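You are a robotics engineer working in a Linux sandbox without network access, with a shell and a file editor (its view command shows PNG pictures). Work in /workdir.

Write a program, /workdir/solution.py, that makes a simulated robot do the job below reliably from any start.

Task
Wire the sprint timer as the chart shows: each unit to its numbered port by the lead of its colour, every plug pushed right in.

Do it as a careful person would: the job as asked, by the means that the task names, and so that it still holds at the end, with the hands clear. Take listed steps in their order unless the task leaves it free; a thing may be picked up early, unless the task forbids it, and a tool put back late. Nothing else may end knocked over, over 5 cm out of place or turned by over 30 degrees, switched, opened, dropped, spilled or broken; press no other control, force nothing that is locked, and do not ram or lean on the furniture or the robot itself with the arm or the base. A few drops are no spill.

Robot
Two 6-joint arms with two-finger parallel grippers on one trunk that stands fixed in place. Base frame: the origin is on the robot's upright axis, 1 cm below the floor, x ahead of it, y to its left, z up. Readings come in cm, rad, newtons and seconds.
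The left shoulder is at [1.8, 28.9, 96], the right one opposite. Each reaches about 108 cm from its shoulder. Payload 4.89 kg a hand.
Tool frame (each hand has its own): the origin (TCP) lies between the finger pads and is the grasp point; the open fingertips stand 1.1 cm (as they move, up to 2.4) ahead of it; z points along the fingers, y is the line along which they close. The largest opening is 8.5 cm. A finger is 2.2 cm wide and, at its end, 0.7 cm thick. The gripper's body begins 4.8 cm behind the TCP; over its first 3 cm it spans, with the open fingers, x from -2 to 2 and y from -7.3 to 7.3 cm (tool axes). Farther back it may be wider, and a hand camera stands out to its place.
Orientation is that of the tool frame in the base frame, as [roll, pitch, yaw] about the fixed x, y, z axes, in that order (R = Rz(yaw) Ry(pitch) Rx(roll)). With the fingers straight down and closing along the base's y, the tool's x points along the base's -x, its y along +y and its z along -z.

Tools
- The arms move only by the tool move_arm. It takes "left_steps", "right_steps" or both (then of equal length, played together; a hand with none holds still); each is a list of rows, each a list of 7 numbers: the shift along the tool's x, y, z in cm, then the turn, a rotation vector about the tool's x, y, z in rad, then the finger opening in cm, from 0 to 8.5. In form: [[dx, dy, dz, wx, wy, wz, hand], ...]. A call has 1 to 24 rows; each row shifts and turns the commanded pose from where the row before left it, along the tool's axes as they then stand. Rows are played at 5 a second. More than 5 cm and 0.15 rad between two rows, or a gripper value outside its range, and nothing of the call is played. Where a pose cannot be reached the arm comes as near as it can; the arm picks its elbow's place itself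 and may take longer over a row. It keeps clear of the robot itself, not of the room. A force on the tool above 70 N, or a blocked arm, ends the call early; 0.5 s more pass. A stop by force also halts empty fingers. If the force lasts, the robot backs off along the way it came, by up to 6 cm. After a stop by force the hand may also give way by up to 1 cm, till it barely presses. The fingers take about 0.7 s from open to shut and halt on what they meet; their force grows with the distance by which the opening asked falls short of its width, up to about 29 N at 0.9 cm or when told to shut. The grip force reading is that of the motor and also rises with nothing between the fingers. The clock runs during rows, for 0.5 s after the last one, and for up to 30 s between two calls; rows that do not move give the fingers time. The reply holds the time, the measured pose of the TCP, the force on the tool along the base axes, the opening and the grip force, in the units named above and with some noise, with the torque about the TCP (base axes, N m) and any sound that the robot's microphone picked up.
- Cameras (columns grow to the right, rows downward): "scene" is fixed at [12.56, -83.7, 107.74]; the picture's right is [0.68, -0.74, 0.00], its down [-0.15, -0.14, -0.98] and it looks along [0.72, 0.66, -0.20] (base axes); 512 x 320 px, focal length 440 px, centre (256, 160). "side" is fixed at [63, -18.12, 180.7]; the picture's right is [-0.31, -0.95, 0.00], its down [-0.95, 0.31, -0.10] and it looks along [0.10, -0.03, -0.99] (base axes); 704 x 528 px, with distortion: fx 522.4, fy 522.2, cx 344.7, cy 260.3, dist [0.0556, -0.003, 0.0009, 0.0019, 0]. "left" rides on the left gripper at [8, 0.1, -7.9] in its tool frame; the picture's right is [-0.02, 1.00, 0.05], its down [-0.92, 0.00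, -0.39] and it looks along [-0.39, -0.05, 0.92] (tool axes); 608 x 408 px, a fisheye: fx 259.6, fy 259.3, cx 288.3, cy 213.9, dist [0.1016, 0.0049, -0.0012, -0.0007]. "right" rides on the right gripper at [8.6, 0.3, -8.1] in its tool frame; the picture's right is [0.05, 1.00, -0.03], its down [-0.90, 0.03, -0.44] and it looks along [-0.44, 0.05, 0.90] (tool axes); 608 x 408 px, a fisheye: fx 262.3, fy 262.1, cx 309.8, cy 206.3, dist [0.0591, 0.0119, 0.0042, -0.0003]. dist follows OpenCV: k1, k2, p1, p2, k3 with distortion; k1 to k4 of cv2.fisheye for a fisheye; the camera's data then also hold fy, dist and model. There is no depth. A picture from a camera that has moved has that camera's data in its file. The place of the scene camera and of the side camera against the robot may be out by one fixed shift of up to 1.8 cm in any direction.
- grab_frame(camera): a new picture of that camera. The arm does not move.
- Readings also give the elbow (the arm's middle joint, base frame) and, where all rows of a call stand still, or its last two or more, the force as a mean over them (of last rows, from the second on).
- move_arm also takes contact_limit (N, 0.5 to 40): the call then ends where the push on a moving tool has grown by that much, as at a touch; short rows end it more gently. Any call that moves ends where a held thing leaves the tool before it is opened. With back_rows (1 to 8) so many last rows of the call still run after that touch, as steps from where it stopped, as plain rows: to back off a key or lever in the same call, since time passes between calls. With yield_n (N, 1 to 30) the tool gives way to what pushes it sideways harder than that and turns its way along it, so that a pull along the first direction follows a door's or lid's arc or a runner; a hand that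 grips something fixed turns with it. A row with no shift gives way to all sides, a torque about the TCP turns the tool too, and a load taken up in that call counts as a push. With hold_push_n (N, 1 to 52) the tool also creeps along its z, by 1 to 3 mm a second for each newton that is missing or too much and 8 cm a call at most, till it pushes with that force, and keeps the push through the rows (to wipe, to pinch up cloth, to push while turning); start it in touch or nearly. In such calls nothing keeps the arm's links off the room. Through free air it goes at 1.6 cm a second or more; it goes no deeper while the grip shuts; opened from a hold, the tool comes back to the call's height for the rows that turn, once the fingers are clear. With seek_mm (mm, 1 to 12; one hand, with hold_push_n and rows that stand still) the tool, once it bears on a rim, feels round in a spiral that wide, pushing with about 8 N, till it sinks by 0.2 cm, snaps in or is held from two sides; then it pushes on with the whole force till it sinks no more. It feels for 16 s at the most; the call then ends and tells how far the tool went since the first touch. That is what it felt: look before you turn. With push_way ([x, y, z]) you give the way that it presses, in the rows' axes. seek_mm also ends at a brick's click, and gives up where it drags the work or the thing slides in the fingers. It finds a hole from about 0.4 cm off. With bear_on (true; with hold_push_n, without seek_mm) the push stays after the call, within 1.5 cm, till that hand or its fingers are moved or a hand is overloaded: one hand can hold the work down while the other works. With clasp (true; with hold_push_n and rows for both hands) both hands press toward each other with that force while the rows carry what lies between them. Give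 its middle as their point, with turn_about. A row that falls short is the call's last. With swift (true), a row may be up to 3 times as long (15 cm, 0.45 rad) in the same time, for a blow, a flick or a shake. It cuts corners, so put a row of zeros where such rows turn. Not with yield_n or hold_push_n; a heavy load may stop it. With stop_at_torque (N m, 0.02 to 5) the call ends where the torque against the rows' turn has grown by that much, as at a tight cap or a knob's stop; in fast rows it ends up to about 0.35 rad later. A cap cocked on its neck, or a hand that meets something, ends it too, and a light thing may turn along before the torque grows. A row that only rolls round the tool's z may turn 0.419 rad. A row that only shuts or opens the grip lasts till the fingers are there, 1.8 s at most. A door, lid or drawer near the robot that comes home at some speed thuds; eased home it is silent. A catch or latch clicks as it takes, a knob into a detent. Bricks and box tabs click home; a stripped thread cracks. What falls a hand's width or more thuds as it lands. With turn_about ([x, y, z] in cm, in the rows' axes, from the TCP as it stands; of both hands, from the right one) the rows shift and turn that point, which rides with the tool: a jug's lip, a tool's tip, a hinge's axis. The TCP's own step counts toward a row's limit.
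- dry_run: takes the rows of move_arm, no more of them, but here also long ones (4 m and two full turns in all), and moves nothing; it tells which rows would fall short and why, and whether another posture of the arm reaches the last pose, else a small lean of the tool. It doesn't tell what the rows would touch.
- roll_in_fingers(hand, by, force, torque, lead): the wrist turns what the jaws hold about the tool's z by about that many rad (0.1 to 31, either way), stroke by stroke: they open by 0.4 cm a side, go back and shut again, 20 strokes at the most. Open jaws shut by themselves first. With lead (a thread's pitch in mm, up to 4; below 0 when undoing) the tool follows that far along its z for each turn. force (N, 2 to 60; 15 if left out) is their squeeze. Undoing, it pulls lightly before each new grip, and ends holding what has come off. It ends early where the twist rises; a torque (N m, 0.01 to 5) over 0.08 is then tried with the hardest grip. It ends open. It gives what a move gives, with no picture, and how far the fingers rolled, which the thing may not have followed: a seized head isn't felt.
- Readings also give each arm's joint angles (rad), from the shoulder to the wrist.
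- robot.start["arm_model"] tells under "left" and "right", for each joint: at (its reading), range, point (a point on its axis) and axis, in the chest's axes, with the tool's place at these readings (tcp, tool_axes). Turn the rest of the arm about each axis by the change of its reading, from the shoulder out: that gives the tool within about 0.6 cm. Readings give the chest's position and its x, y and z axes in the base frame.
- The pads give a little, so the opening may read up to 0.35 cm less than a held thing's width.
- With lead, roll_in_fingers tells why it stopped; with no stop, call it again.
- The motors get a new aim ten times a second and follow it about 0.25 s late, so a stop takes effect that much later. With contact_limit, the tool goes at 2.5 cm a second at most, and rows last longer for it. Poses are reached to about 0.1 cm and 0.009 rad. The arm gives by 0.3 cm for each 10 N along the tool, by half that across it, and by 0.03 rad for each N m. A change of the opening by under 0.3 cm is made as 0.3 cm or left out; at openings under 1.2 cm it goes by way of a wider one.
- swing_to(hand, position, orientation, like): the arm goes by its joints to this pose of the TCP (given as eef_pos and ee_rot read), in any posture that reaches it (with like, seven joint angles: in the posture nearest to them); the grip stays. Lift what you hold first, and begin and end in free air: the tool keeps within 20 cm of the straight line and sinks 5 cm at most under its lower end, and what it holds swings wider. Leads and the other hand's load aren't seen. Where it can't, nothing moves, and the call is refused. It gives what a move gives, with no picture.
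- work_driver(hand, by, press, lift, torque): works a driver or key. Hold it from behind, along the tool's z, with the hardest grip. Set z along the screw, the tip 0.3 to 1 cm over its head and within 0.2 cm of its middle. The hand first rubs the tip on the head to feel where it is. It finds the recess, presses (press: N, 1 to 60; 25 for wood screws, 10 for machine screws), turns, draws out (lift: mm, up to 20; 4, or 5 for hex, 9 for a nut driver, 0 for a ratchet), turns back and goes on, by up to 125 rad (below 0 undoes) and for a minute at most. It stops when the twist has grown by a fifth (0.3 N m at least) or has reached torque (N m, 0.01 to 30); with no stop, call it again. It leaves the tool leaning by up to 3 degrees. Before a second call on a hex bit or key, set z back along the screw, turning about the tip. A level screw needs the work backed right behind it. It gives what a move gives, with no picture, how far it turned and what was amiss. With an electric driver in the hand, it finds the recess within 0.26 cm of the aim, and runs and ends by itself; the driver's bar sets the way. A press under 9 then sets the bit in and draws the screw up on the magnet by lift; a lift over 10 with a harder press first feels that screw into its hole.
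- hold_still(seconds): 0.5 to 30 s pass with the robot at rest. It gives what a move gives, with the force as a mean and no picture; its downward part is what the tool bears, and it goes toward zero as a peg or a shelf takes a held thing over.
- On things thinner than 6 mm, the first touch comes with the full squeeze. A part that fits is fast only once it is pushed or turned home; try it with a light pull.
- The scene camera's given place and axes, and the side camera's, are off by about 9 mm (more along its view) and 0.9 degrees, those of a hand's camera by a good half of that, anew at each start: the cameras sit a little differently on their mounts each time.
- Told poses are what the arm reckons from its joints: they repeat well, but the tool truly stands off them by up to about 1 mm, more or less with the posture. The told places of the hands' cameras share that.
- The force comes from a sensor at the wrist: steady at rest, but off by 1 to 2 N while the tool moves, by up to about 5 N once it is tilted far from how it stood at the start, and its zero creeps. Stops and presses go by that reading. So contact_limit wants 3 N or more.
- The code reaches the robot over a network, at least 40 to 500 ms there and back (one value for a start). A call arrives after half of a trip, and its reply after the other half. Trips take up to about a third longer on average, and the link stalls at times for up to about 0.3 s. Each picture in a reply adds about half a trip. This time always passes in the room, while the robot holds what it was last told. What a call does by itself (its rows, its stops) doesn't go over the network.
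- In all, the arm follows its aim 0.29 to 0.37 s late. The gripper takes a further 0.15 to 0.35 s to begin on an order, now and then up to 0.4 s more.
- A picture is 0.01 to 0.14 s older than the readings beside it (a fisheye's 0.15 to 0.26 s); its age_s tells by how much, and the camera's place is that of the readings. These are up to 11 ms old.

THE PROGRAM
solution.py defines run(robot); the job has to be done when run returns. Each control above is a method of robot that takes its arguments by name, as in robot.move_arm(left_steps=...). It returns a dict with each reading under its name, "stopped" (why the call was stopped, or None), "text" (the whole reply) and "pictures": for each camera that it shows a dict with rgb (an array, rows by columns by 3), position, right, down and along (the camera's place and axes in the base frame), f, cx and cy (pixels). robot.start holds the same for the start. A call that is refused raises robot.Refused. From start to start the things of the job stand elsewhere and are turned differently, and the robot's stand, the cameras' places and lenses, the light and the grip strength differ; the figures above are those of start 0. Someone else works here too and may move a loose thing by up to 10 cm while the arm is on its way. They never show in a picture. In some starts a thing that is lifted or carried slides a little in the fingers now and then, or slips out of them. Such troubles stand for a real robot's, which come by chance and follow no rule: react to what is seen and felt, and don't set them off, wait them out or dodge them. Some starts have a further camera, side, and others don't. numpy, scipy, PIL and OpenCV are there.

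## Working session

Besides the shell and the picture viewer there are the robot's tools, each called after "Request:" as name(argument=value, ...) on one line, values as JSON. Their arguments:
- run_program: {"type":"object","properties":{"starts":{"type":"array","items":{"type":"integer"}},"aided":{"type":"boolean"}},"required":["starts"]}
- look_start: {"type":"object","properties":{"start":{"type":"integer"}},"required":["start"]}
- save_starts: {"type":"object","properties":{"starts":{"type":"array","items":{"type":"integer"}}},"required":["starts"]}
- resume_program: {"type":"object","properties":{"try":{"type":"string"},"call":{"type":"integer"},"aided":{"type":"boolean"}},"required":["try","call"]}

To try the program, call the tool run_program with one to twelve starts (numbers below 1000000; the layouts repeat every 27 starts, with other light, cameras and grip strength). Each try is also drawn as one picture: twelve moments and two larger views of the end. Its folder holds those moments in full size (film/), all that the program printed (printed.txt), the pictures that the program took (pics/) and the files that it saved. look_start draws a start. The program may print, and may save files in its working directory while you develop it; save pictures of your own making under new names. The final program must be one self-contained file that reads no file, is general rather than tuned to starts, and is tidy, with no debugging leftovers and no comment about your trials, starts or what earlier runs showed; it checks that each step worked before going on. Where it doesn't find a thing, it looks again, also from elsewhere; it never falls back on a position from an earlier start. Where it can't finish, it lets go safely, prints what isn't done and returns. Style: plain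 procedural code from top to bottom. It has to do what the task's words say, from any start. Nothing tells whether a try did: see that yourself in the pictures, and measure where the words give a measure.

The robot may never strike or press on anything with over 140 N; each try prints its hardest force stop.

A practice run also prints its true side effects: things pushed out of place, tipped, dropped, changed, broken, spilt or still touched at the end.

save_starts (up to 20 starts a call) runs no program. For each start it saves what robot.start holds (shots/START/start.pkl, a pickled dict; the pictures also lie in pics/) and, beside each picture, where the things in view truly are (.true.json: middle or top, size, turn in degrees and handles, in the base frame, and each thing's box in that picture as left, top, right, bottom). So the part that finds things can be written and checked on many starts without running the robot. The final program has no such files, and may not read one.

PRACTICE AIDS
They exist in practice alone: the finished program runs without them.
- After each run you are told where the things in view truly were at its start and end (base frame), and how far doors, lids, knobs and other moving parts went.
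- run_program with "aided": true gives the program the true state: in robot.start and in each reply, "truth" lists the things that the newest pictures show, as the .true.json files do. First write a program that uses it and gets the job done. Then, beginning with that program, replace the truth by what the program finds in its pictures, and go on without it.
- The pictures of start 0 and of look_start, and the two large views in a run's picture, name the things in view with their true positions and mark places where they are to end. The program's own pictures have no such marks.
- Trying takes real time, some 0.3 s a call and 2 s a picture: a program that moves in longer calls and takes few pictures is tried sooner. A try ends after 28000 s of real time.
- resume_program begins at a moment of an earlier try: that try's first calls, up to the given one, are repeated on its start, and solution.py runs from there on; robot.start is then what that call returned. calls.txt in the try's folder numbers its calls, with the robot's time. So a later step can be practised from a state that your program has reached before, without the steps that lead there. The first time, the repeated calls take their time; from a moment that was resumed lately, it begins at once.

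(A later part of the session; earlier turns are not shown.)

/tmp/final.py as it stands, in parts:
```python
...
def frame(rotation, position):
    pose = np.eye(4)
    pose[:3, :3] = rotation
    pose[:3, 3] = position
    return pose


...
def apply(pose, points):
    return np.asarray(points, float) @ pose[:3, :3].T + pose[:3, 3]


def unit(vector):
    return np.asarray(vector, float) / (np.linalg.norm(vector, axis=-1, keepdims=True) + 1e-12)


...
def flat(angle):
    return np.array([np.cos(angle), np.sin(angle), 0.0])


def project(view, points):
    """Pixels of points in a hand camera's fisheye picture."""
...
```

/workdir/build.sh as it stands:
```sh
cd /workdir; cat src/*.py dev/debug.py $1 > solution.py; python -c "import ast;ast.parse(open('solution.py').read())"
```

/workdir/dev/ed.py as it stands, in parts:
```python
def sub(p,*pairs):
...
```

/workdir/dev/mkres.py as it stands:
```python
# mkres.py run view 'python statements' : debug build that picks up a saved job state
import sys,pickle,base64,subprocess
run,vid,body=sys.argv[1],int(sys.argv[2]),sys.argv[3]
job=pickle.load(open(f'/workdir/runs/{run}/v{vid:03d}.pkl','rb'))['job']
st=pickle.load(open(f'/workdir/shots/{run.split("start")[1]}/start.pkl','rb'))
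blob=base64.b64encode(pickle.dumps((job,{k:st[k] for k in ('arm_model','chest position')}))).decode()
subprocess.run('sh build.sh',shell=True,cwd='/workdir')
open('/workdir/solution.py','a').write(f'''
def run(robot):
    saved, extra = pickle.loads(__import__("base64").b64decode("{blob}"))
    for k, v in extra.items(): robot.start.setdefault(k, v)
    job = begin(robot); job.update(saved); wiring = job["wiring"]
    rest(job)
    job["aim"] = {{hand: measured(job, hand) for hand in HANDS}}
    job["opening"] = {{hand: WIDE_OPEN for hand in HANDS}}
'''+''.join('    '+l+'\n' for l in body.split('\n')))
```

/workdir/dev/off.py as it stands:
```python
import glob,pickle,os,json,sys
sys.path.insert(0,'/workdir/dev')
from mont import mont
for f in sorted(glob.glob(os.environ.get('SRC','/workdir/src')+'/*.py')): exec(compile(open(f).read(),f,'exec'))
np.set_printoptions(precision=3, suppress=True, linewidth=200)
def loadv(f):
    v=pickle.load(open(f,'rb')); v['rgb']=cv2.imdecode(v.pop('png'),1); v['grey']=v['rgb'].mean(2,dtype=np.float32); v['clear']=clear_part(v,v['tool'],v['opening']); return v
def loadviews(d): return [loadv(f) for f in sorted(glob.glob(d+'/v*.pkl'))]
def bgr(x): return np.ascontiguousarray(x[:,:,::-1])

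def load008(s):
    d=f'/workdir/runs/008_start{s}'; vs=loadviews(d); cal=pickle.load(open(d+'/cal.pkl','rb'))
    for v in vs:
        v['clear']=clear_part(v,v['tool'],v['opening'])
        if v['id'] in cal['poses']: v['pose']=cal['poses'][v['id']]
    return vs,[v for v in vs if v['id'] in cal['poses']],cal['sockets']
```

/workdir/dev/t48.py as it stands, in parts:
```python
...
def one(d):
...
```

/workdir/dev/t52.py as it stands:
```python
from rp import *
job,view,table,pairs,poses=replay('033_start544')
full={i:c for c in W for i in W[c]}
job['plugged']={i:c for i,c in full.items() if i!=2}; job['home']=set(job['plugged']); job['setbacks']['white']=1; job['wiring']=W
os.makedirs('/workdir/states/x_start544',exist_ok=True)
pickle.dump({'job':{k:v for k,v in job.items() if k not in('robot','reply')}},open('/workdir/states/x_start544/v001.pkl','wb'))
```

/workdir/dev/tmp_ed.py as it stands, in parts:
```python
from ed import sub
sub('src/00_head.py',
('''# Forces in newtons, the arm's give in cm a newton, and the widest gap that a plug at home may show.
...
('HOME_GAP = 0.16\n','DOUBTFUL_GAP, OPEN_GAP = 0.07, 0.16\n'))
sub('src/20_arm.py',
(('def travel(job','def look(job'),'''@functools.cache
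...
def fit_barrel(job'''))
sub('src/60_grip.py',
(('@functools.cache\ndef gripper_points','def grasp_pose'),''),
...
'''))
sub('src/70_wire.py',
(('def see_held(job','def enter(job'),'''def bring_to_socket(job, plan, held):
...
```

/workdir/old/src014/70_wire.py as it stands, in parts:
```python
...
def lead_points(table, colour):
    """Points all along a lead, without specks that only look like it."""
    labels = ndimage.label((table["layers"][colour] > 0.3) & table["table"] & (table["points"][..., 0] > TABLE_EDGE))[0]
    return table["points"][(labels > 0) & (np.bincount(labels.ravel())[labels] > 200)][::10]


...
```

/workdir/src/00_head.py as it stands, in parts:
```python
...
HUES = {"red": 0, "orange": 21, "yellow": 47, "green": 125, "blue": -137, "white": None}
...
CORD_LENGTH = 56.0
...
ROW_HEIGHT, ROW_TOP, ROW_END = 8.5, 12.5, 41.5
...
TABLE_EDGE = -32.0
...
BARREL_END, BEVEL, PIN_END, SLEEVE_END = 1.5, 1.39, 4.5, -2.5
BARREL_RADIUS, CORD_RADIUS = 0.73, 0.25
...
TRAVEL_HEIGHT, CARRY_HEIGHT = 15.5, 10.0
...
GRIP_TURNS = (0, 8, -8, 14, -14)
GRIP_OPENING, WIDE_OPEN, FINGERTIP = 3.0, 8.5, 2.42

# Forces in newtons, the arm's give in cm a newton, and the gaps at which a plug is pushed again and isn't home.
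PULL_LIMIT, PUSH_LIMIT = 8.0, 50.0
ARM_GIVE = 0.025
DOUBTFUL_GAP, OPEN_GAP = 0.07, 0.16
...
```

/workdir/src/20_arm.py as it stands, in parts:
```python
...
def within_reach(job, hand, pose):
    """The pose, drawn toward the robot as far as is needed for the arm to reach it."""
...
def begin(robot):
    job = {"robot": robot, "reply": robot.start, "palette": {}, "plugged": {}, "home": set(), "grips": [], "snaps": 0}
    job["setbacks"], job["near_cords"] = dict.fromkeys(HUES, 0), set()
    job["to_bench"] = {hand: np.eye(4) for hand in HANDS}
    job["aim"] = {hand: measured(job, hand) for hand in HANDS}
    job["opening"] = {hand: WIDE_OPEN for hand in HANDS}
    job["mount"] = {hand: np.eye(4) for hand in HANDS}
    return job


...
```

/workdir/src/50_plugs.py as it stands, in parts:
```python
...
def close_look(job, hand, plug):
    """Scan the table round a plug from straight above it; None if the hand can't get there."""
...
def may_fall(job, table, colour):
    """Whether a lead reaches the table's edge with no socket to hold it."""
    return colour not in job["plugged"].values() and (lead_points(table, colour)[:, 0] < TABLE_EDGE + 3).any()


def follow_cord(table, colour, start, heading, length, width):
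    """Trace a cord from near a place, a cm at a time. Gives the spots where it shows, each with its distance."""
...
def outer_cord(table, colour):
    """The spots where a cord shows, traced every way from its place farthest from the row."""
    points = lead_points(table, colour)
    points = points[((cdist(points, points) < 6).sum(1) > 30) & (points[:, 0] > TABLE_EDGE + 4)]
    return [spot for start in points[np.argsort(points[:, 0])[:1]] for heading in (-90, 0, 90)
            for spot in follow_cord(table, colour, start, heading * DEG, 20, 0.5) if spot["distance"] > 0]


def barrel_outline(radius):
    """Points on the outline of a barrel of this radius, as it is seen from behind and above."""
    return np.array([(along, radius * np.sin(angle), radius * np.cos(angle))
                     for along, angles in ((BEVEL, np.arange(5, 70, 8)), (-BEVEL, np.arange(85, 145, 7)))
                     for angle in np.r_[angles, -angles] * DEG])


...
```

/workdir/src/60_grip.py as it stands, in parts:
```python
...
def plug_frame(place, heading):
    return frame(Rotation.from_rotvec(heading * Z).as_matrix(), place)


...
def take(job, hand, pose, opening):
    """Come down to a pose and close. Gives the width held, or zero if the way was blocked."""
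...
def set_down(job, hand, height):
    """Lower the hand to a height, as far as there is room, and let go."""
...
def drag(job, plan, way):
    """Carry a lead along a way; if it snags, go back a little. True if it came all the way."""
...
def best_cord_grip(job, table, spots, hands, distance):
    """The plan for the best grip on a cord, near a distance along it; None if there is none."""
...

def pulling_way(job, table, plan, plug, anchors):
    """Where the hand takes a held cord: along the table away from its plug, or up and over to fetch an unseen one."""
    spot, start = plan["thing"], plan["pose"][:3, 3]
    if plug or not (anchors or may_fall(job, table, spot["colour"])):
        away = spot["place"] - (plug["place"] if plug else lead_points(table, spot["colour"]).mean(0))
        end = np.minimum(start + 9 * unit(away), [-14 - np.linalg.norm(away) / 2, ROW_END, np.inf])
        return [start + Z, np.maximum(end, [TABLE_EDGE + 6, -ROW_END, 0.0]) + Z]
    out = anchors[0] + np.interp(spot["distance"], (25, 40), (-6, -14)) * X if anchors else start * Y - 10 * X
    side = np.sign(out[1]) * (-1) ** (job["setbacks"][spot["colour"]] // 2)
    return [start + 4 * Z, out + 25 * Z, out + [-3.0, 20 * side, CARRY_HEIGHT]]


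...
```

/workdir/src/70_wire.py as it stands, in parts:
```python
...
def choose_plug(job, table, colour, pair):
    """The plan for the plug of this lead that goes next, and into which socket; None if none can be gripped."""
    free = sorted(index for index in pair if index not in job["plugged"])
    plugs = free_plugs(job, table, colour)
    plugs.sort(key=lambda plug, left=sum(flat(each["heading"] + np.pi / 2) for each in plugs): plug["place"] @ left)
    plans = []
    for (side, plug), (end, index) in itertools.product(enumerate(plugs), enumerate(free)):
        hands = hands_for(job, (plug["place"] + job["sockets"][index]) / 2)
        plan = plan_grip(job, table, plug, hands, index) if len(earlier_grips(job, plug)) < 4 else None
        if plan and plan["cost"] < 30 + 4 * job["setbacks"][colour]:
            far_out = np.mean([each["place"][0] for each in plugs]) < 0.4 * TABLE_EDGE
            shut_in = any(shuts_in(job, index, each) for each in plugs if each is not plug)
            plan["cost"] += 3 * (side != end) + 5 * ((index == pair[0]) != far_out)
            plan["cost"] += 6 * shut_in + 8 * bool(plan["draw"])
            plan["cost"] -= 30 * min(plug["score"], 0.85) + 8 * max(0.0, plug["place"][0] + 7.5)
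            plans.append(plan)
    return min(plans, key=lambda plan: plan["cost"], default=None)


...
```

View /tmp/a.png

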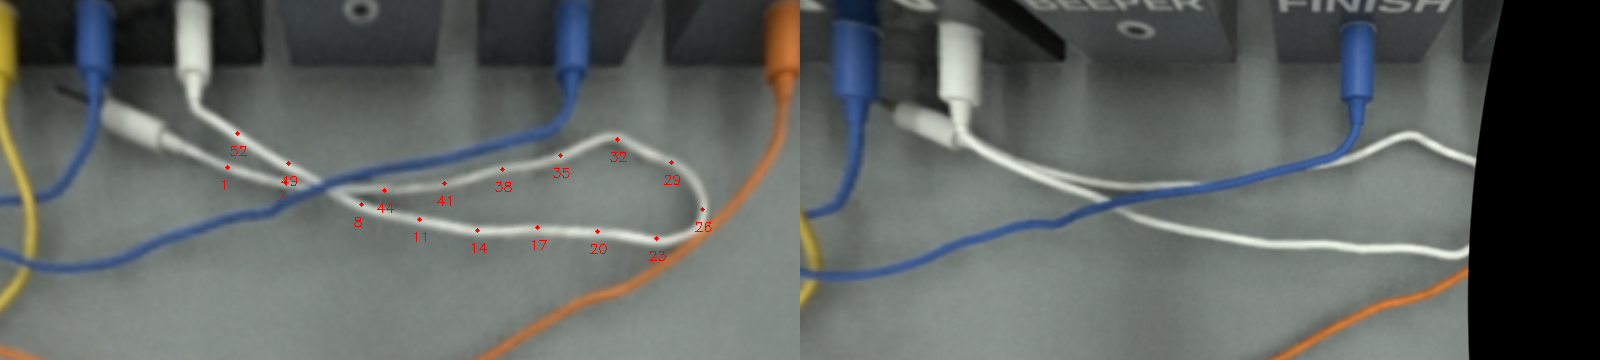

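```bash
cd /workdir/dev && python - <<'E'
from ed import sub
sub('src/00_head.py',("GRIP_OPENING, WIDE_OPEN, FINGERTIP = 3.0, 8.5, 2.42\n","""GRIP_OPENING, WIDE_OPEN, FINGERTIP = 3.0, 8.5, 2.42

# How far from its loose plug a cord is pulled, in turn: where it crosses itself it may be traced the wrong way round.
CORD_GRIPS = (3, CORD_LENGTH / 2, 3, 48)
"""))
sub('src/20_arm.py',('''    job["setbacks"], job["near_cords"] = dict.fromkeys(HUES, 0), set()''','''    job["setbacks"], job["cord_grip"], job["near_cords"] = dict.fromkeys(HUES, 0), dict.fromkeys(HUES, 0), set()'''))
sub('src/60_grip.py',(("def pulling_way",None),'''def pulling_way(job, table, plan, plug, anchors, by_middle):
    """Where the hand takes a held cord: out from the row, away from its plug, or up and over to fetch an unseen one."""
    spot, start = plan["thing"], plan["pose"][:3, 3]
    if by_middle:
        return [start + Z, np.array([TABLE_EDGE + 6, (3 * anchors[0][1] + start[1]) / 4, start[2] + 2])]
    if plug or not (anchors or may_fall(job, table, spot["colour"])):
        away = spot["place"] - (plug["place"] if plug else lead_points(table, spot["colour"]).mean(0))
        end = np.minimum(start + 9 * unit(away), [-14 - np.linalg.norm(away) / 2, ROW_END, np.inf])
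        return [start + Z, np.maximum(end, [TABLE_EDGE + 6, -ROW_END, 0.0]) + Z]
    out = anchors[0] + np.interp(spot["distance"], (25, 40), (-6, -14)) * X if anchors else start * Y - 10 * X
    side = np.sign(out[1]) * (-1) ** (job["setbacks"][spot["colour"]] // 2)
    return [start + 4 * Z, out + 25 * Z, out + [-3.0, 20 * side, CARRY_HEIGHT]]


def pull_cord(job, table, colour, plug):
    """Bring out by its cord a plug that can't be gripped, or else one that is hidden or hangs off the table."""
    anchors = [job["sockets"][index] * Y + BARREL_RADIUS * Z
               for index, name in job["plugged"].items() if name == colour]
    spots, distance = [], CORD_GRIPS[job["cord_grip"][colour] % len(CORD_GRIPS) if anchors else 0]
    if plug:
        sleeve = plug["place"] + SLEEVE_END * flat(plug["heading"])
        spots = follow_cord(table, colour, sleeve, plug["heading"] + np.pi, max(34, int(distance) + 6), 0.3)
    elif anchors:
        spots = follow_cord(table, colour, anchors[0] - 2 * X, np.pi, 54, 3.0)
        spots = [spot for spot in spots if spot["distance"] > 15]
    plan = (best_cord_grip(job, table, spots, None, distance if plug else 51 - distance)
            or best_cord_grip(job, table, outer_cord(table, colour), None, 0))
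    if plan is None:
        return False
    hand, spot, by_middle = plan["hand"], plan["thing"], distance == CORD_LENGTH / 2
    job["grips"].append((colour, spot["place"], 0.0))
    near = close_look(job, hand, spot)
    if near:
        spots = follow_cord(near, colour, spot["place"] - 3 * flat(spot["heading"]), spot["heading"], 7, 1.2)
        plan = best_cord_grip(job, near, spots, [hand], 3) or plan
    came = take(job, hand, plan["pose"], plan["opening"]) > 0.1
    for place in pulling_way(job, table, plan, plug, anchors, by_middle) if came else []:
        came &= drag(job, plan, [within_reach(job, hand, frame(plan["pose"][:3, :3], place))])
    set_down(job, hand, plan["pose"][2, 3] + 0.5)
    if anchors and (by_middle or not came):
        job["cord_grip"][colour] += 1
    return True
'''))
sub('src/70_wire.py',('plan["cost"] += 6 * shut_in','plan["cost"] += 10 * shut_in'))
E
python t52.py && cd .. && python dev/mkres.py ../states/x_start544 1 'job["setbacks"]["white"] = 15
wire_leads(job, wiring)
print(job["plugged"], job["home"], job["setbacks"])'
```

```text
(no output)
```

Request:
resume_program(try="033_start544", call=1078)

```text
start 544: the program ran to its end; ended at 3372 s after 147 calls; force stops 0; side effects: none; picture: runs/036_start544/film.png
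truly, at the start (base frame, cm): green lead middle [51.1, -9.7, 72.3]; green plug middle [50.9, 7.3, 75.2], turned -14.0 degrees; green plug middle [54.9, 6.3, 75.2], turned -12.0 degrees; red lead middle [52.8, 46.0, 75.0]; red plug middle [55.6, 28.6, 75.2], turned -166.0 degrees; red plug middle [59.8, 30.1, 75.2], turned -162.0 degrees; yellow lead middle [51.4, 46.9, 75.1]; yellow plug middle [47.5, 30.0, 75.2], turned 173.0 degrees; yellow plug middle [51.5, 29.4, 75.2], turned 174.0 degrees; white lead middle [77.6, -6.5, 74.8]; white plug middle [71.0, 9.6, 75.2], turned 16.0 degrees; white plug middle [74.9, 10.7, 75.2], turned 16.0 degrees; blue lead middle [57.6, 44.4, 74.9]; blue plug middle [66.6, 29.0, 75.2], turned -146.0 degrees; blue plug middle [69.5, 32.2, 75.2], turned -142.0 degrees; orange lead middle [63.7, -17.6, 74.8]
truly, at the end (base frame, cm): green lead middle [56.3, 37.8, 76.2]; green plug middle [67.9, 56.5, 78.5], turned -112.0 degrees; green plug middle [74.3, 26.3, 78.5], turned -77.0 degrees; red lead middle [67.3, 29.0, 77.7]; red plug middle [73.7, 30.7, 78.5], turned -77.0 degrees; red plug middle [70.0, 47.3, 78.5], turned 103.0 degrees; yellow lead middle [69.4, 23.3, 77.5]; yellow plug middle [76.5, 17.8, 78.5], turned -78.0 degrees; yellow plug middle [72.1, 38.0, 78.5], turned -78.0 degrees; white lead middle [65.2, 2.3, 76.7]; white plug middle [78.4, 9.2, 78.5], turned -77.0 degrees; white plug middle [80.1, 1.9, 78.5], turned 102.0 degrees; blue lead middle [71.5, 11.5, 77.7]; blue plug middle [82.1, -7.4, 78.5], turned -78.0 degrees; blue plug middle [77.5, 13.5, 78.5], turned -79.0 degrees; orange lead middle [65.9, 2.5, 76.6]
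{10: 'red', 8: 'red', 11: 'green', 7: 'green', 0: 'orange', 6: 'orange', 9: 'yellow', 5: 'yellow', 1: 'blue', 4: 'blue', 3: 'white', 2: 'white'} {0, 1, 2, 3, 4, 5, 6, 7, 8, 9, 10, 11} {'red': 0, 'orange': 0, 'yellow': 0, 'green': 0, 'blue': 0, 'white': 20}
```

```bash
cd /workdir && cat src/*.py > solution.py; grep -E '^(CORD|TAKE|PLAN|LAY|FIT|CHOICE)|drag' runs/036_start544/log.txt | cut -c1-130; cd dev; python rp.py 033_start558 4 0.45 0 9999
```

```text
CHOICE white none | orange(-5,2,-21)s0.60 orange(-8,3,15)s0.56 white(-4,-8,66)s0.81 white(-6,-14,-129)s0.60
CORD white(-9,-23,81)s0.00>None r shift c18 o0.0 (0,0,0) d-0
CORD white(-9,-20,81)s0.00>None r shift c14 o0.0 (0,0,0) d-4
TAKE w0.00
CHOICE white none | orange(-5,2,-21)s0.61 yellow(-8,-2,-165)s0.57 white(-4,-8,63)s0.79 white(-5,-14,-129)s0.58
CORD white(-9,-30,83)s0.00>None r shift c16 o0.0 (0,0,0) d-0
CORD white(-9,-27,83)s0.00>None r shift c13 o0.0 (0,0,0) d-0
TAKE w0.19
   mv r ok drag 16.0 miss=0.08 t=3025.4 p=[-9.19, -26.67, 3.57] a=[83.3, 0.1, -0.2] F=[-0.3, -0.7, -0.2] w=0.19 g=39.4  
   mv r NO drag 16.0 miss=6.91 t=3032.2 p=[-20.1, -18.15, 4.55] a=[82.8, 0.6, -1.2] F=[7.9, 2.7, 0.3] w=0.19 g=38.5 and): the forc
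CHOICE white none | orange(-8,2,-171)s0.59
CORD white(-13,-15,25)s0.00>None l shift c13 o0.0 (0,0,0) d-0
CORD white(-10,-14,15)s0.00>None l shift c15 o0.0 (0,0,0) d-4
TAKE w0.26
   mv l ok drag 16.0 miss=0.05 t=3113.6 p=[-9.92, -14.09, 6.59] a=[14.6, -0.0, 0.1] F=[-1.3, 1.0, -0.5] w=0.19 g=39.0  
   mv l NO drag 16.0 miss=15.63 t=3116.6 p=[-8.55, -12.77, 10.47] a=[14.9, -0.2, 0.5] F=[2.6, 3.1, -6.6] w=0.19 g=39.0 nd): the fo
   mv l NO drag 16.0 miss=15.89 t=3120.3 p=[-8.86, -14.71, 9.22] a=[15.8, 0.1, 1.9] F=[6.0, 8.7, -7.4] w=0.19 g=38.9 nd): the forc
CHOICE white(-4,-11,36)s0.59>2 l FIRM c-35 o-0.7 (0,20,0) d-4 | blue(-6,-3,135)s0.72 blue(-7,-1,108)s0.64 white(-4,-11,36)s0.59
CHOICE white none | blue(-6,-3,129)s0.71 blue(-7,-1,99)s0.66 white(-3,-11,39)s0.59
CORD white(-11,-22,85)s0.00>None r shift c19 o0.0 (0,0,0) d-0
CORD white(-11,-19,75)s0.00>None r shift c13 o0.0 (0,0,0) d-0
TAKE w0.32
   mv r ok drag 16.0 miss=0.05 t=3243.9 p=[-10.57, -18.61, 6.61] a=[75.3, 0.0, 0.0] F=[-0.5, -0.7, -0.1] w=0.32 g=38.9  
   mv r ok drag 16.0 miss=0.08 t=3253.2 p=[-6.04, -10.56, 25.67] a=[75.3, -0.1, 0.1] F=[-0.7, -1.5, -0.6] w=0.32 g=38.7  
   mv r ok drag 16.0 miss=0.09 t=3264.1 p=[-11.91, 9.0, 10.66] a=[75.3, -0.1, 0.0] F=[-0.7, -1.3, 0.3] w=0.32 g=38.4  
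CHOICE white(-13,-8,-114)s0.98>2 l FIRM c-26 o-0.3 (0,12,0) d-0 | red(-1,2,-96)s0.65 white(-13,-8,-114)s0.98 white(-5,-10,-57)s0.6
PLAN white(-13,-8,-114)s1.00>2 l FIRM c0 o-0.3 (0,12,0) d-0
TAKE w1.41
   mv l ok drag 16.0 miss=0.07 t=3341.3 p=[-7.75, -18.03, 12.02] a=[-0.1, 12.0, -0.3] F=[-1.0, 2.2, -0.4] w=1.41 g=38.5  
   mv l ok drag 16.0 miss=0.07 t=3345.8 p=[-7.72, -18.04, 6.17] a=[-0.1, 12.0, -0.3] F=[-0.7, 2.1, 0.2] w=1.41 g=37.9  
FIT 0.00,0.05,-2,s0.80
29 ['070', '096', '133', '160', '183', '219', '255', '287', '321', '341', '374', '395', '415', '454', '488', '522', '542', '575', '585', '620', '630', '664', '683', '702', '735', '769', '787', '807', '828']
```

View /tmp/a.png

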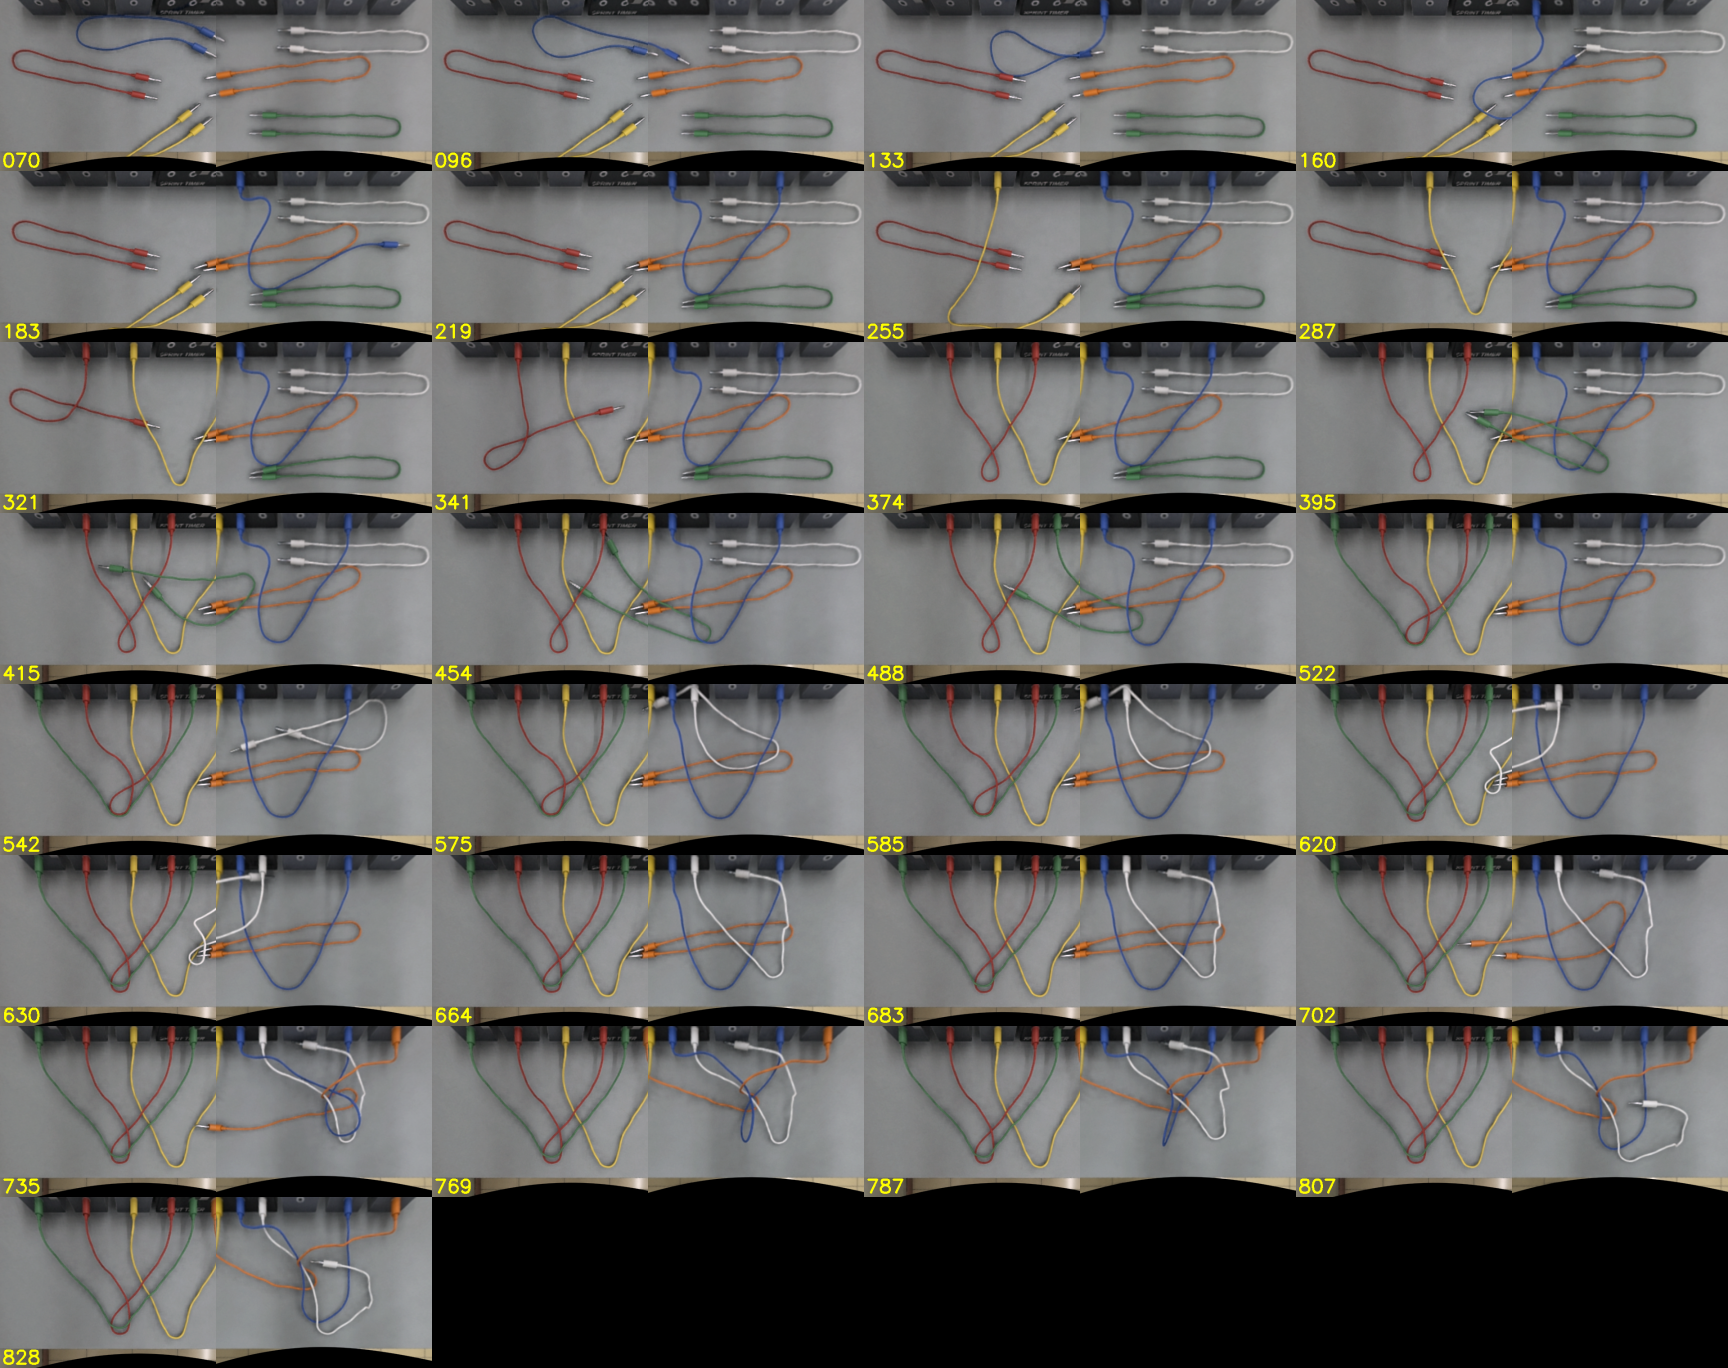

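```bash
cd /workdir && cat src/*.py | cmp - solution.py && echo same; diff -r src old/src033 | grep -c '^[<>]'; sed -n 624,636p runs/033_start544/calls.txt | tr '\n' ';'; cd dev && python t52.py && cd .. && python dev/mkres.py ../states/x_start544 1 'job["setbacks"].update(white=0, red=5)
for i in (8, 10): del job["plugged"][i]; job["home"].discard(i)
wire_leads(job, wiring)
print(sorted(job["plugged"]), job["home"], job["setbacks"])'
```

```text
same
29
624 1670.8 s move_arm;625 1671.7 s move_arm;626 1674.5 s move_arm;627 1675.6 s hold_still;628 1675.7 s grab_frame;629 1677.0 s hold_still;630 1677.1 s grab_frame;631 1683.2 s move_arm;632 1684.8 s move_arm;633 1686.0 s hold_still;634 1686.1 s grab_frame;635 1687.3 s hold_still;636 1687.5 s grab_frame;
```

Request:
resume_program(try="033_start544", call=630)

```text
start 544: the program ran to its end; ended at 2615 s after 336 calls; force stops 1, the hardest at 72 N; side effects: none; picture: runs/037_start544/film.png
truly, at the start (base frame, cm): green lead middle [51.1, -9.7, 72.3]; green plug middle [50.9, 7.3, 75.2], turned -14.0 degrees; green plug middle [54.9, 6.3, 75.2], turned -12.0 degrees; red lead middle [52.8, 46.0, 75.0]; red plug middle [55.6, 28.6, 75.2], turned -166.0 degrees; red plug middle [59.8, 30.1, 75.2], turned -162.0 degrees; yellow lead middle [51.4, 46.9, 75.1]; yellow plug middle [47.5, 30.0, 75.2], turned 173.0 degrees; yellow plug middle [51.5, 29.4, 75.2], turned 174.0 degrees; white lead middle [77.6, -6.5, 74.8]; white plug middle [71.0, 9.6, 75.2], turned 16.0 degrees; white plug middle [74.9, 10.7, 75.2], turned 16.0 degrees; blue lead middle [57.6, 44.4, 74.9]; blue plug middle [66.6, 29.0, 75.2], turned -146.0 degrees; blue plug middle [69.5, 32.2, 75.2], turned -142.0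 degrees; orange lead middle [63.7, -17.6, 74.8]
truly, at the end (base frame, cm): green lead middle [56.2, 37.9, 76.3]; green plug middle [67.9, 56.5, 78.5], turned -109.0 degrees; green plug middle [74.3, 26.3, 78.5], turned -78.0 degrees; red lead middle [67.0, 30.4, 78.8]; red plug middle [69.9, 47.2, 78.5], turned 103.0 degrees; red plug middle [73.4, 30.6, 78.5], turned -78.0 degrees; yellow lead middle [69.3, 22.9, 77.6]; yellow plug middle [76.5, 17.8, 78.5], turned -78.0 degrees; yellow plug middle [72.1, 38.0, 78.5], turned -77.0 degrees; white lead middle [76.4, -2.5, 77.6]; white plug middle [78.4, 9.2, 78.5], turned -77.0 degrees; white plug middle [80.0, 1.9, 78.5], turned 103.0 degrees; blue lead middle [68.4, 9.2, 76.9]; blue plug middle [82.2, -7.4, 78.5], turned -78.0 degrees; blue plug middle [77.5, 13.5, 78.5], turned -79.0 degrees; orange lead middle [65.6, 0.8, 75.9]
[0, 1, 2, 3, 4, 5, 6, 7, 8, 9, 10, 11] {0, 1, 2, 3, 4, 5, 6, 7, 8, 9, 10, 11} {'red': 7, 'orange': 0, 'yellow': 0, 'green': 0, 'blue': 0, 'white': 6}
```

```bash
cd /workdir && cat src/*.py > solution.py; grep -E '^(CORD|TAKE|PLAN|LAY|FIT|GAP)' runs/037_start544/log.txt | cut -c1-60 | tr '\n' ';'; echo; grep -n -E ' NO ' runs/037_start544/log.txt | grep -v 'changed by as much' | cut -c1-230; grep -E 'push_home|enter' runs/037_start544/log.txt | cut -c1-170 | tail -32
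```

```text
CORD white(-7,-35,21)s0.00>None r shift c22 o0.0 (0,0,0) d-0;CORD white(-5,-33,51)s0.00>None r shift c23 o0.0 (0,0,-15) d;TAKE w0.00;CORD white(-10,-30,80)s0.00>None r shift c11 o0.0 (0,0,0) d-;CORD white(-9,-27,-90)s0.00>None r shift c13 o0.0 (0,0,0) d-;TAKE w0.19;CORD white(-9,-21,41)s0.00>None r shift c13 o0.0 (0,0,0) d-4;CORD white(-10,-23,41)s0.00>None r shift c18 o0.0 (0,0,0) d-;TAKE w0.29;PLAN white(-7,-10,-72)s0.89>2 l shift c14 o3.6 (0,0,15) d5;TAKE w0.00;PLAN white(-7,-10,-69)s0.88>2 l FIRM c6 o-0.7 (0,12,0) d-0;TAKE w1.34;FIT 0.02,0.10,1,s0.37;FIT 0.18,0.00,0,s0.35;LAY (-10,-16,-92);PLAN white(-7,-16,-27)s0.88>2 l FIRM c0 o-0.7 (0,12,0) d-0;TAKE w1.41;FIT -0.66,-0.00,0,s0.84;PLAN red(-15,-12,-108)s0.76>10 l FIRM c9 o0.1 (0,12,0) d-0;TAKE w0.32;LAY (-13,-20,-93);PLAN red(-11,-17,-90)s0.70>8 l FIRM c3 o0.1 (0,12,0) d-4;TAKE w0.35;LAY (-13,-23,-99);PLAN red(-16,-16,138)s1.01>10 l FIRM c2 o0.1 (0,12,8) d-4;TAKE w1.34;FIT 0.02,0.10,-5,s0.85;PLAN red(-13,-4,96)s0.95>8 l FIRM c14 o0.1 (0,12,0) d-4;TAKE w1.41;FIT 0.04,0.32,-5,s0.83;GAP -1.09,-0.05,-0,s0.91;TAKE w1.41;GAP -0.05,-0.06,-1,s0.88;TAKE w0.77;GAP -0.08,-0.03,-1,s0.88;
272:   mv l NO push_home  miss=0.87 t=2533.7 p=[-1.72, 11.5, 6.3] a=[-0.0, 16.2, 0.0] F=[-1.9, 1.3, 0.0] w=1.41 g=38.8 nd): the force on the tool passed its limit at 72 N (the readings are from after the stop); the commanded ['sto
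   mv l ok enter  miss=0.12 t=2437.3 p=[-5.85, 28.49, 6.26] a=[0.2, 17.2, -0.1] F=[-0.9, 1.2, -1.1] w=1.41 g=39.1  
   mv l ok enter 6 miss=0.06 t=2441.6 p=[-4.34, 28.48, 6.43] a=[0.2, 17.2, -0.1] F=[-1.3, 1.1, -1.1] w=1.41 g=39.1  
   mv l ok push_home  miss=0.59 t=2444.0 p=[-3.02, 28.55, 6.38] a=[-0.4, 15.9, -0.2] F=[-19.9, 2.0, 0.7] w=1.41 g=38.9  
   mv l ok push_home  miss=0.48 t=2445.2 p=[-2.61, 28.52, 6.36] a=[-0.5, 15.9, -0.2] F=[-16.1, 1.0, -1.0] w=1.41 g=38.7  
   mv l ok push_home  miss=0.51 t=2446.3 p=[-2.33, 28.54, 6.34] a=[-0.4, 16.0, -0.2] F=[-16.4, 1.9, 0.1] w=1.41 g=38.4  
   mv l ok push_home  miss=0.56 t=2447.5 p=[-2.08, 28.53, 6.35] a=[-0.4, 16.0, -0.2] F=[-16.4, 2.1, 0.0] w=1.41 g=39.1  ['heard: snap']
   mv l ok push_home  miss=0.17 t=2448.4 p=[-2.09, 28.53, 6.32] a=[-0.4, 16.5, -0.2] F=[-5.1, 1.6, -2.2] w=1.41 g=39.1  
   mv l ok enter  miss=0.07 t=2522.2 p=[-5.89, 11.47, 5.94] a=[0.1, 17.1, 0.0] F=[-1.2, 2.2, -0.7] w=1.41 g=38.4  
   mv l ok enter 6 miss=0.16 t=2525.5 p=[-4.46, 11.47, 6.05] a=[0.2, 16.9, 0.0] F=[-4.8, 2.2, -0.6] w=1.41 g=39.3  
   mv l ok push_home  miss=1.11 t=2527.9 p=[-3.52, 11.47, 6.14] a=[0.0, 15.5, 0.1] F=[-32.7, 3.2, 8.4] w=1.41 g=38.9  
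   mv l ok push_home  miss=1.11 t=2529.1 p=[-3.23, 11.48, 6.15] a=[0.0, 15.6, 0.1] F=[-32.6, 3.4, 9.5] w=1.41 g=39.3  
   mv l ok push_home  miss=1.07 t=2530.2 p=[-2.88, 11.46, 6.15] a=[0.0, 15.6, 0.1] F=[-32.9, 3.7, 8.9] w=1.41 g=38.1  
   mv l ok push_home  miss=1.05 t=2531.4 p=[-2.56, 11.47, 6.17] a=[0.0, 15.6, 0.1] F=[-32.9, 3.1, 9.3] w=1.41 g=39.3  
   mv l ok push_home  miss=1.16 t=2532.5 p=[-2.37, 11.47, 6.19] a=[0.0, 15.5, 0.1] F=[-35.0, 3.2, 9.3] w=1.41 g=38.8  
   mv l NO push_home  miss=0.87 t=2533.7 p=[-1.72, 11.5, 6.3] a=[-0.0, 16.2, 0.0] F=[-1.9, 1.3, 0.0] w=1.41 g=38.8 nd): the force on the tool passed its limit at 72 N (th
   mv l ok push_home  miss=0.71 t=2559.4 p=[-3.5, 11.49, 5.82] a=[-0.0, 10.8, 0.1] F=[-20.1, 2.3, 2.7] w=1.41 g=38.7  ['stops so far: 1, the hardest at 72 N']
   mv l ok push_home  miss=0.82 t=2560.5 p=[-3.32, 11.49, 5.81] a=[-0.1, 10.6, 0.1] F=[-24.0, 3.1, 4.1] w=1.41 g=38.9  ['stops so far: 1, the hardest at 72 N']
   mv l ok push_home  miss=0.88 t=2561.7 p=[-3.07, 11.48, 5.76] a=[0.0, 10.2, 0.2] F=[-25.6, 3.6, 2.8] w=1.34 g=39.0  ['stops so far: 1, the hardest at 72 N']
   mv l ok push_home  miss=1.00 t=2562.8 p=[-2.9, 11.48, 5.77] a=[0.0, 10.0, 0.1] F=[-30.5, 3.1, 4.6] w=1.34 g=38.9  ['stops so far: 1, the hardest at 72 N']
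   mv l ok push_home  miss=1.23 t=2564.0 p=[-2.82, 11.49, 5.75] a=[0.1, 9.8, 0.2] F=[-37.4, 3.8, 5.7] w=1.34 g=38.8  ['stops so far: 1, the hardest at 72 N']
   mv l ok push_home  miss=1.37 t=2565.1 p=[-2.66, 11.48, 5.74] a=[0.0, 9.6, 0.2] F=[-39.9, 4.0, 4.0] w=1.34 g=39.3  ['stops so far: 1, the hardest at 72 N']
   mv l ok push_home  miss=1.48 t=2566.2 p=[-2.47, 11.51, 5.72] a=[0.0, 9.3, 0.3] F=[-44.6, 5.1, 5.4] w=1.34 g=38.3  ['stops so far: 1, the hardest at 72 N']
   mv l ok push_home  miss=1.46 t=2567.4 p=[-2.15, 11.49, 5.68] a=[0.0, 9.4, 0.2] F=[-42.9, 4.8, 4.8] w=1.34 g=38.8  ['stops so far: 1, the hardest at 72 N']
   mv l ok push_home  miss=0.45 t=2568.5 p=[-2.16, 11.51, 5.66] a=[0.1, 10.3, -0.0] F=[-9.6, 0.8, -0.5] w=1.34 g=39.0  ['stops so far: 1, the hardest at 72 N']
   mv l ok push_home  miss=0.15 t=2593.6 p=[-4.83, 11.5, 5.81] a=[-0.0, 11.9, -0.0] F=[-2.6, 0.9, -0.8] w=0.77 g=39.3  ['stops so far: 1, the hardest at 72 N']
   mv l ok push_home  miss=0.43 t=2594.7 p=[-4.82, 11.49, 5.83] a=[-0.0, 11.4, 0.0] F=[-11.8, 0.8, 1.5] w=0.77 g=38.9  ['stops so far: 1, the hardest at 72 N']
   mv l ok push_home  miss=0.71 t=2595.8 p=[-4.8, 11.49, 5.81] a=[0.0, 11.0, 0.1] F=[-20.6, 1.8, 2.2] w=0.77 g=38.8  ['stops so far: 1, the hardest at 72 N']
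   mv l ok push_home  miss=0.99 t=2597.0 p=[-4.78, 11.46, 5.75] a=[-0.1, 10.4, 0.1] F=[-31.2, 2.1, 3.9] w=0.77 g=38.7  ['stops so far: 1, the hardest at 72 N']
   mv l ok push_home  miss=1.26 t=2598.1 p=[-4.75, 11.47, 5.73] a=[-0.0, 10.0, 0.2] F=[-38.8, 3.5, 5.8] w=0.77 g=39.2  ['stops so far: 1, the hardest at 72 N']
   mv l ok push_home  miss=1.50 t=2599.3 p=[-4.69, 11.48, 5.73] a=[0.0, 9.6, 0.2] F=[-46.2, 4.7, 7.3] w=0.77 g=38.6  ['stops so far: 1, the hardest at 72 N']
   mv l ok push_home  miss=1.77 t=2600.4 p=[-4.66, 11.48, 5.74] a=[-0.0, 9.2, 0.2] F=[-52.7, 3.6, 7.1] w=0.77 g=38.6  ['stops so far: 1, the hardest at 72 N']
   mv l ok push_home  miss=0.52 t=2601.3 p=[-4.71, 11.48, 5.7] a=[0.0, 10.7, 0.1] F=[-16.6, 1.4, 0.0] w=0.77 g=39.0  ['stops so far: 1, the hardest at 72 N']
```

```bash
cd /workdir && grep -E 'look|snap' runs/037_start544/log.txt | tail -9 | cut -c1-100; cd dev && cat > t54.py <<'E'
from t8 import *
fs=sorted(glob.glob('../runs/037_start544/v*.pkl'))[-4:]
ims=[]
for f in fs:
    v=loadv(f); job=v['job']; s=job['sockets'][8]; c=project(v,s-1.5*X); K=6
    x0,y0=int(c[0])-36,int(c[1])-45; im=cv2.resize(bgr(v['rgb'])[y0:y0+90,x0:x0+72],None,fx=K,fy=K,interpolation=cv2.INTER_CUBIC); im=np.clip(im*1.6,0,255).astype(np.uint8)
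    for p in project(v,apply(plug_frame(s-BARREL_END*X,0.0),barrel_outline(BARREL_RADIUS))): cv2.circle(im,(int((p[0]-x0+0.5)*K),int((p[1]-y0+0.5)*K)),1,(255,255,0),-1)
    ims.append(im)
cv2.imwrite('/tmp/a.png',np.hstack(ims))
E
python t54.py
```

```text
   mv l ok push_home  miss=0.56 t=2447.5 p=[-2.08, 28.53, 6.35] a=[-0.4, 16.0, -0.2] F=[-16.4, 2.1, 
   look 51 left overview 2468.3
   look 52 right overview 2469.7
   look 53 left close_look 2485.0
   look 54 left bring_to_socket 2515.4
   look 55 left bring_to_socket 2519.8
   look 56 left socket_gap 2545.8
   look 57 left socket_gap 2581.5
   look 58 left socket_gap 2615.0
```

View /tmp/a.png

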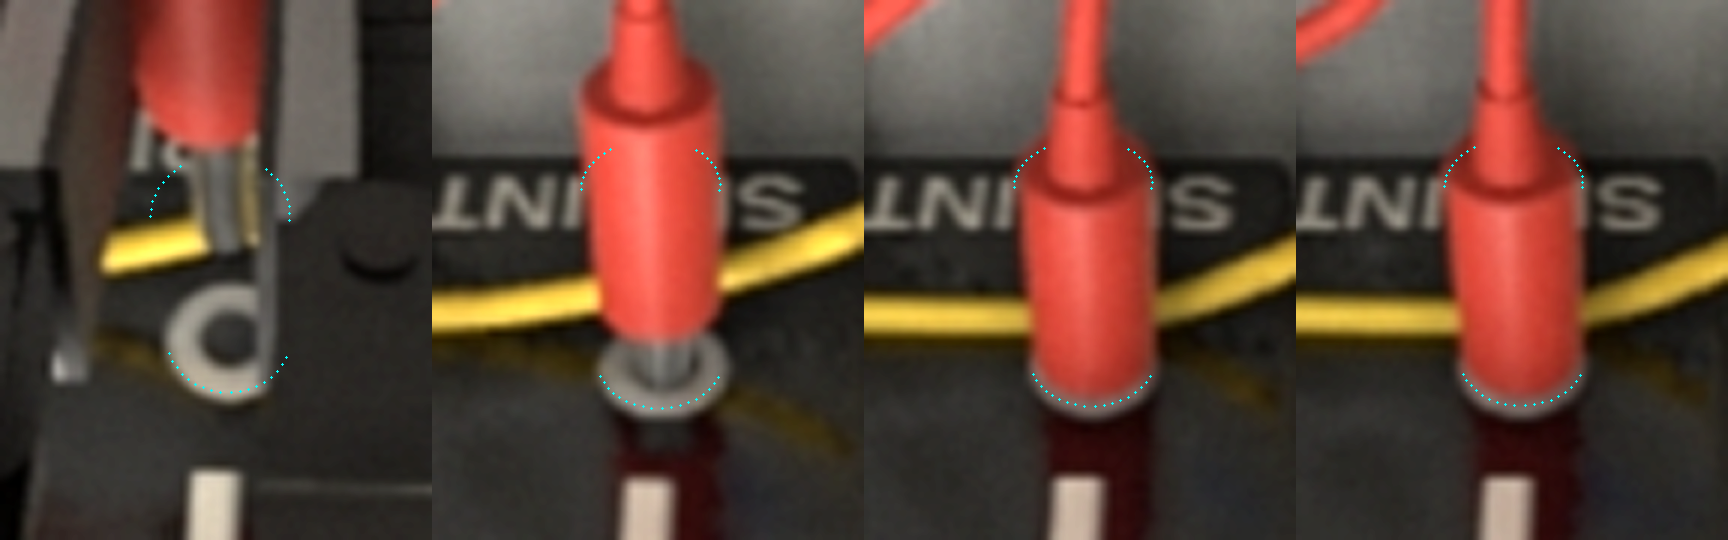

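```bash
cd /workdir && python - <<'E'
import glob,re,os
tot=0
for f in sorted(glob.glob('runs/0*/log.txt')):
    t=open(f).read()
    if '\nEND' not in t or 'WIRING' not in t: continue
    ys=[]
    for l in t.split('\n'):
        if 'heard: snap' in l:
            ys.append(float(re.search(r'p=\[[^,]+, ([^,]+),',l).group(1)))
    groups=[]
    for y in sorted(ys):
        if groups and y-groups[-1][-1]<2: groups[-1].append(y)
        else: groups.append([y])
    end=[l for l in t.split('\n') if l.startswith('END')][0]
    tot+=1
    if len(groups)!=12: print(f.split('/')[1],len(groups),len(ys),[round(g[0]) for g in groups],end[:60])
print(tot)
E
```

```text
010_start0 11 11 [-38, -28, -19, -7, -2, 2, 7, 11, 18, 28, 37] END [] {'red': 0, 'orange': 1, 'yellow': 2, 'green': 0, 'blu
010_start1 11 11 [-28, -18, -11, -7, -2, 2, 7, 11, 19, 28, 37] END ['the orange lead at its unit'] {'red': 0, 'orange': 15,
010_start22 11 11 [-37, -28, -11, -7, -2, 2, 7, 11, 19, 28, 38] END ['the white lead at its unit'] {'red': 1, 'orange': 0, '
010_start4 9 9 [-37, -28, -11, -6, -2, 2, 11, 19, 28] END ['the green lead at its unit', 'the green lead at its po
014_start17 10 10 [-38, -19, -11, -2, 2, 6, 11, 18, 28, 37] END ['the blue lead at its unit', 'the blue lead at its port
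017_start114 10 10 [-37, -28, -6, -2, 3, 7, 11, 19, 28, 38] END ['the white lead at its unit', 'the white lead at its po
029_start218 10 10 [-38, -28, -19, -11, -7, 2, 7, 11, 28, 37] END ['the yellow lead at its unit', 'the yellow lead at its 
029_start234 0 0 [] END ['everything, as the chart could not be read'] {'red': 0
63
```

```bash
cd /workdir && grep -E 'push_home|enter|GAP|plug_in' runs/010_start0/log.txt | grep -E -A1 ', -1[01]\.[0-9]+, [4-7]\.' | cut -c4-200 | head -40; grep -h -o "heard: [a-z ,]*" runs/0*/log.txt | sort | uniq -c
```

```text
mv r ok enter  miss=0.15 t=137.2 p=[-7.4, -11.08, 5.25] a=[0.1, 34.0, -0.1] F=[-0.4, -0.2, 0.5] w=1.39 g=29.1  
mv r NO enter 6 miss=0.38 t=141.4 p=[-6.19, -11.17, 5.14] a=[0.2, 34.2, 0.3] F=[-0.7, -0.1, -0.5] w=1.39 g=29.1 stopped in row 13 (right hand): the force on the tool changed by as much as was asked
mv r ok enter  miss=0.11 t=142.5 p=[-6.94, -11.16, 5.24] a=[0.2, 34.2, 0.3] F=[0.7, -0.0, -0.4] w=1.39 g=28.3  
mv r ok enter  miss=0.09 t=143.6 p=[-7.35, -11.1, 4.84] a=[-0.4, 33.9, -0.1] F=[0.5, 0.1, 0.0] w=1.39 g=28.9  
mv r NO enter 6 miss=0.36 t=146.9 p=[-6.16, -11.11, 4.93] a=[-0.3, 33.9, -0.1] F=[0.2, -0.1, 0.2] w=1.39 g=28.6 stopped in row 13 (right hand): the force on the tool changed by as much as was asked
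mv r ok enter  miss=0.11 t=148.0 p=[-6.86, -11.08, 5.04] a=[-0.3, 33.9, -0.1] F=[1.0, 0.5, 0.1] w=1.39 g=28.3  
mv r ok enter  miss=0.09 t=149.2 p=[-7.36, -11.11, 5.39] a=[0.2, 34.3, -0.3] F=[0.4, 0.4, 0.1] w=1.39 g=28.7  
mv r NO enter 6 miss=0.31 t=152.5 p=[-6.11, -11.09, 5.5] a=[0.2, 34.3, -0.3] F=[-0.4, 0.9, -0.3] w=1.39 g=28.4 stopped in row 13 (right hand): the force on the tool changed by as much as was asked;
mv r ok push_home  miss=0.17 t=155.0 p=[-4.07, -11.09, 5.48] a=[-0.2, 34.4, -0.0] F=[-4.0, 0.7, -0.7] w=1.35 g=28.6  
mv r ok push_home  miss=0.14 t=156.2 p=[-3.72, -11.06, 5.5] a=[-0.2, 34.4, -0.0] F=[-4.1, 0.5, -1.1] w=1.35 g=28.5  
mv r ok push_home  miss=0.15 t=157.3 p=[-3.46, -11.08, 5.45] a=[-0.2, 34.4, 0.1] F=[-3.3, 0.1, 0.2] w=1.35 g=28.7  
mv r ok push_home  miss=0.18 t=158.4 p=[-3.18, -11.09, 5.49] a=[-0.2, 34.4, -0.0] F=[-3.5, -0.1, -0.7] w=1.35 g=29.0  
mv r ok push_home  miss=0.11 t=159.3 p=[-3.18, -11.09, 5.49] a=[-0.2, 34.4, -0.0] F=[-3.6, 0.1, -0.3] w=1.35 g=28.5  
 0.11,0.05,-1,s0.41
      1 heard: pop
    792 heard: snap
      4 heard: thud
      1 heard: thud, thud, thud, thud
```

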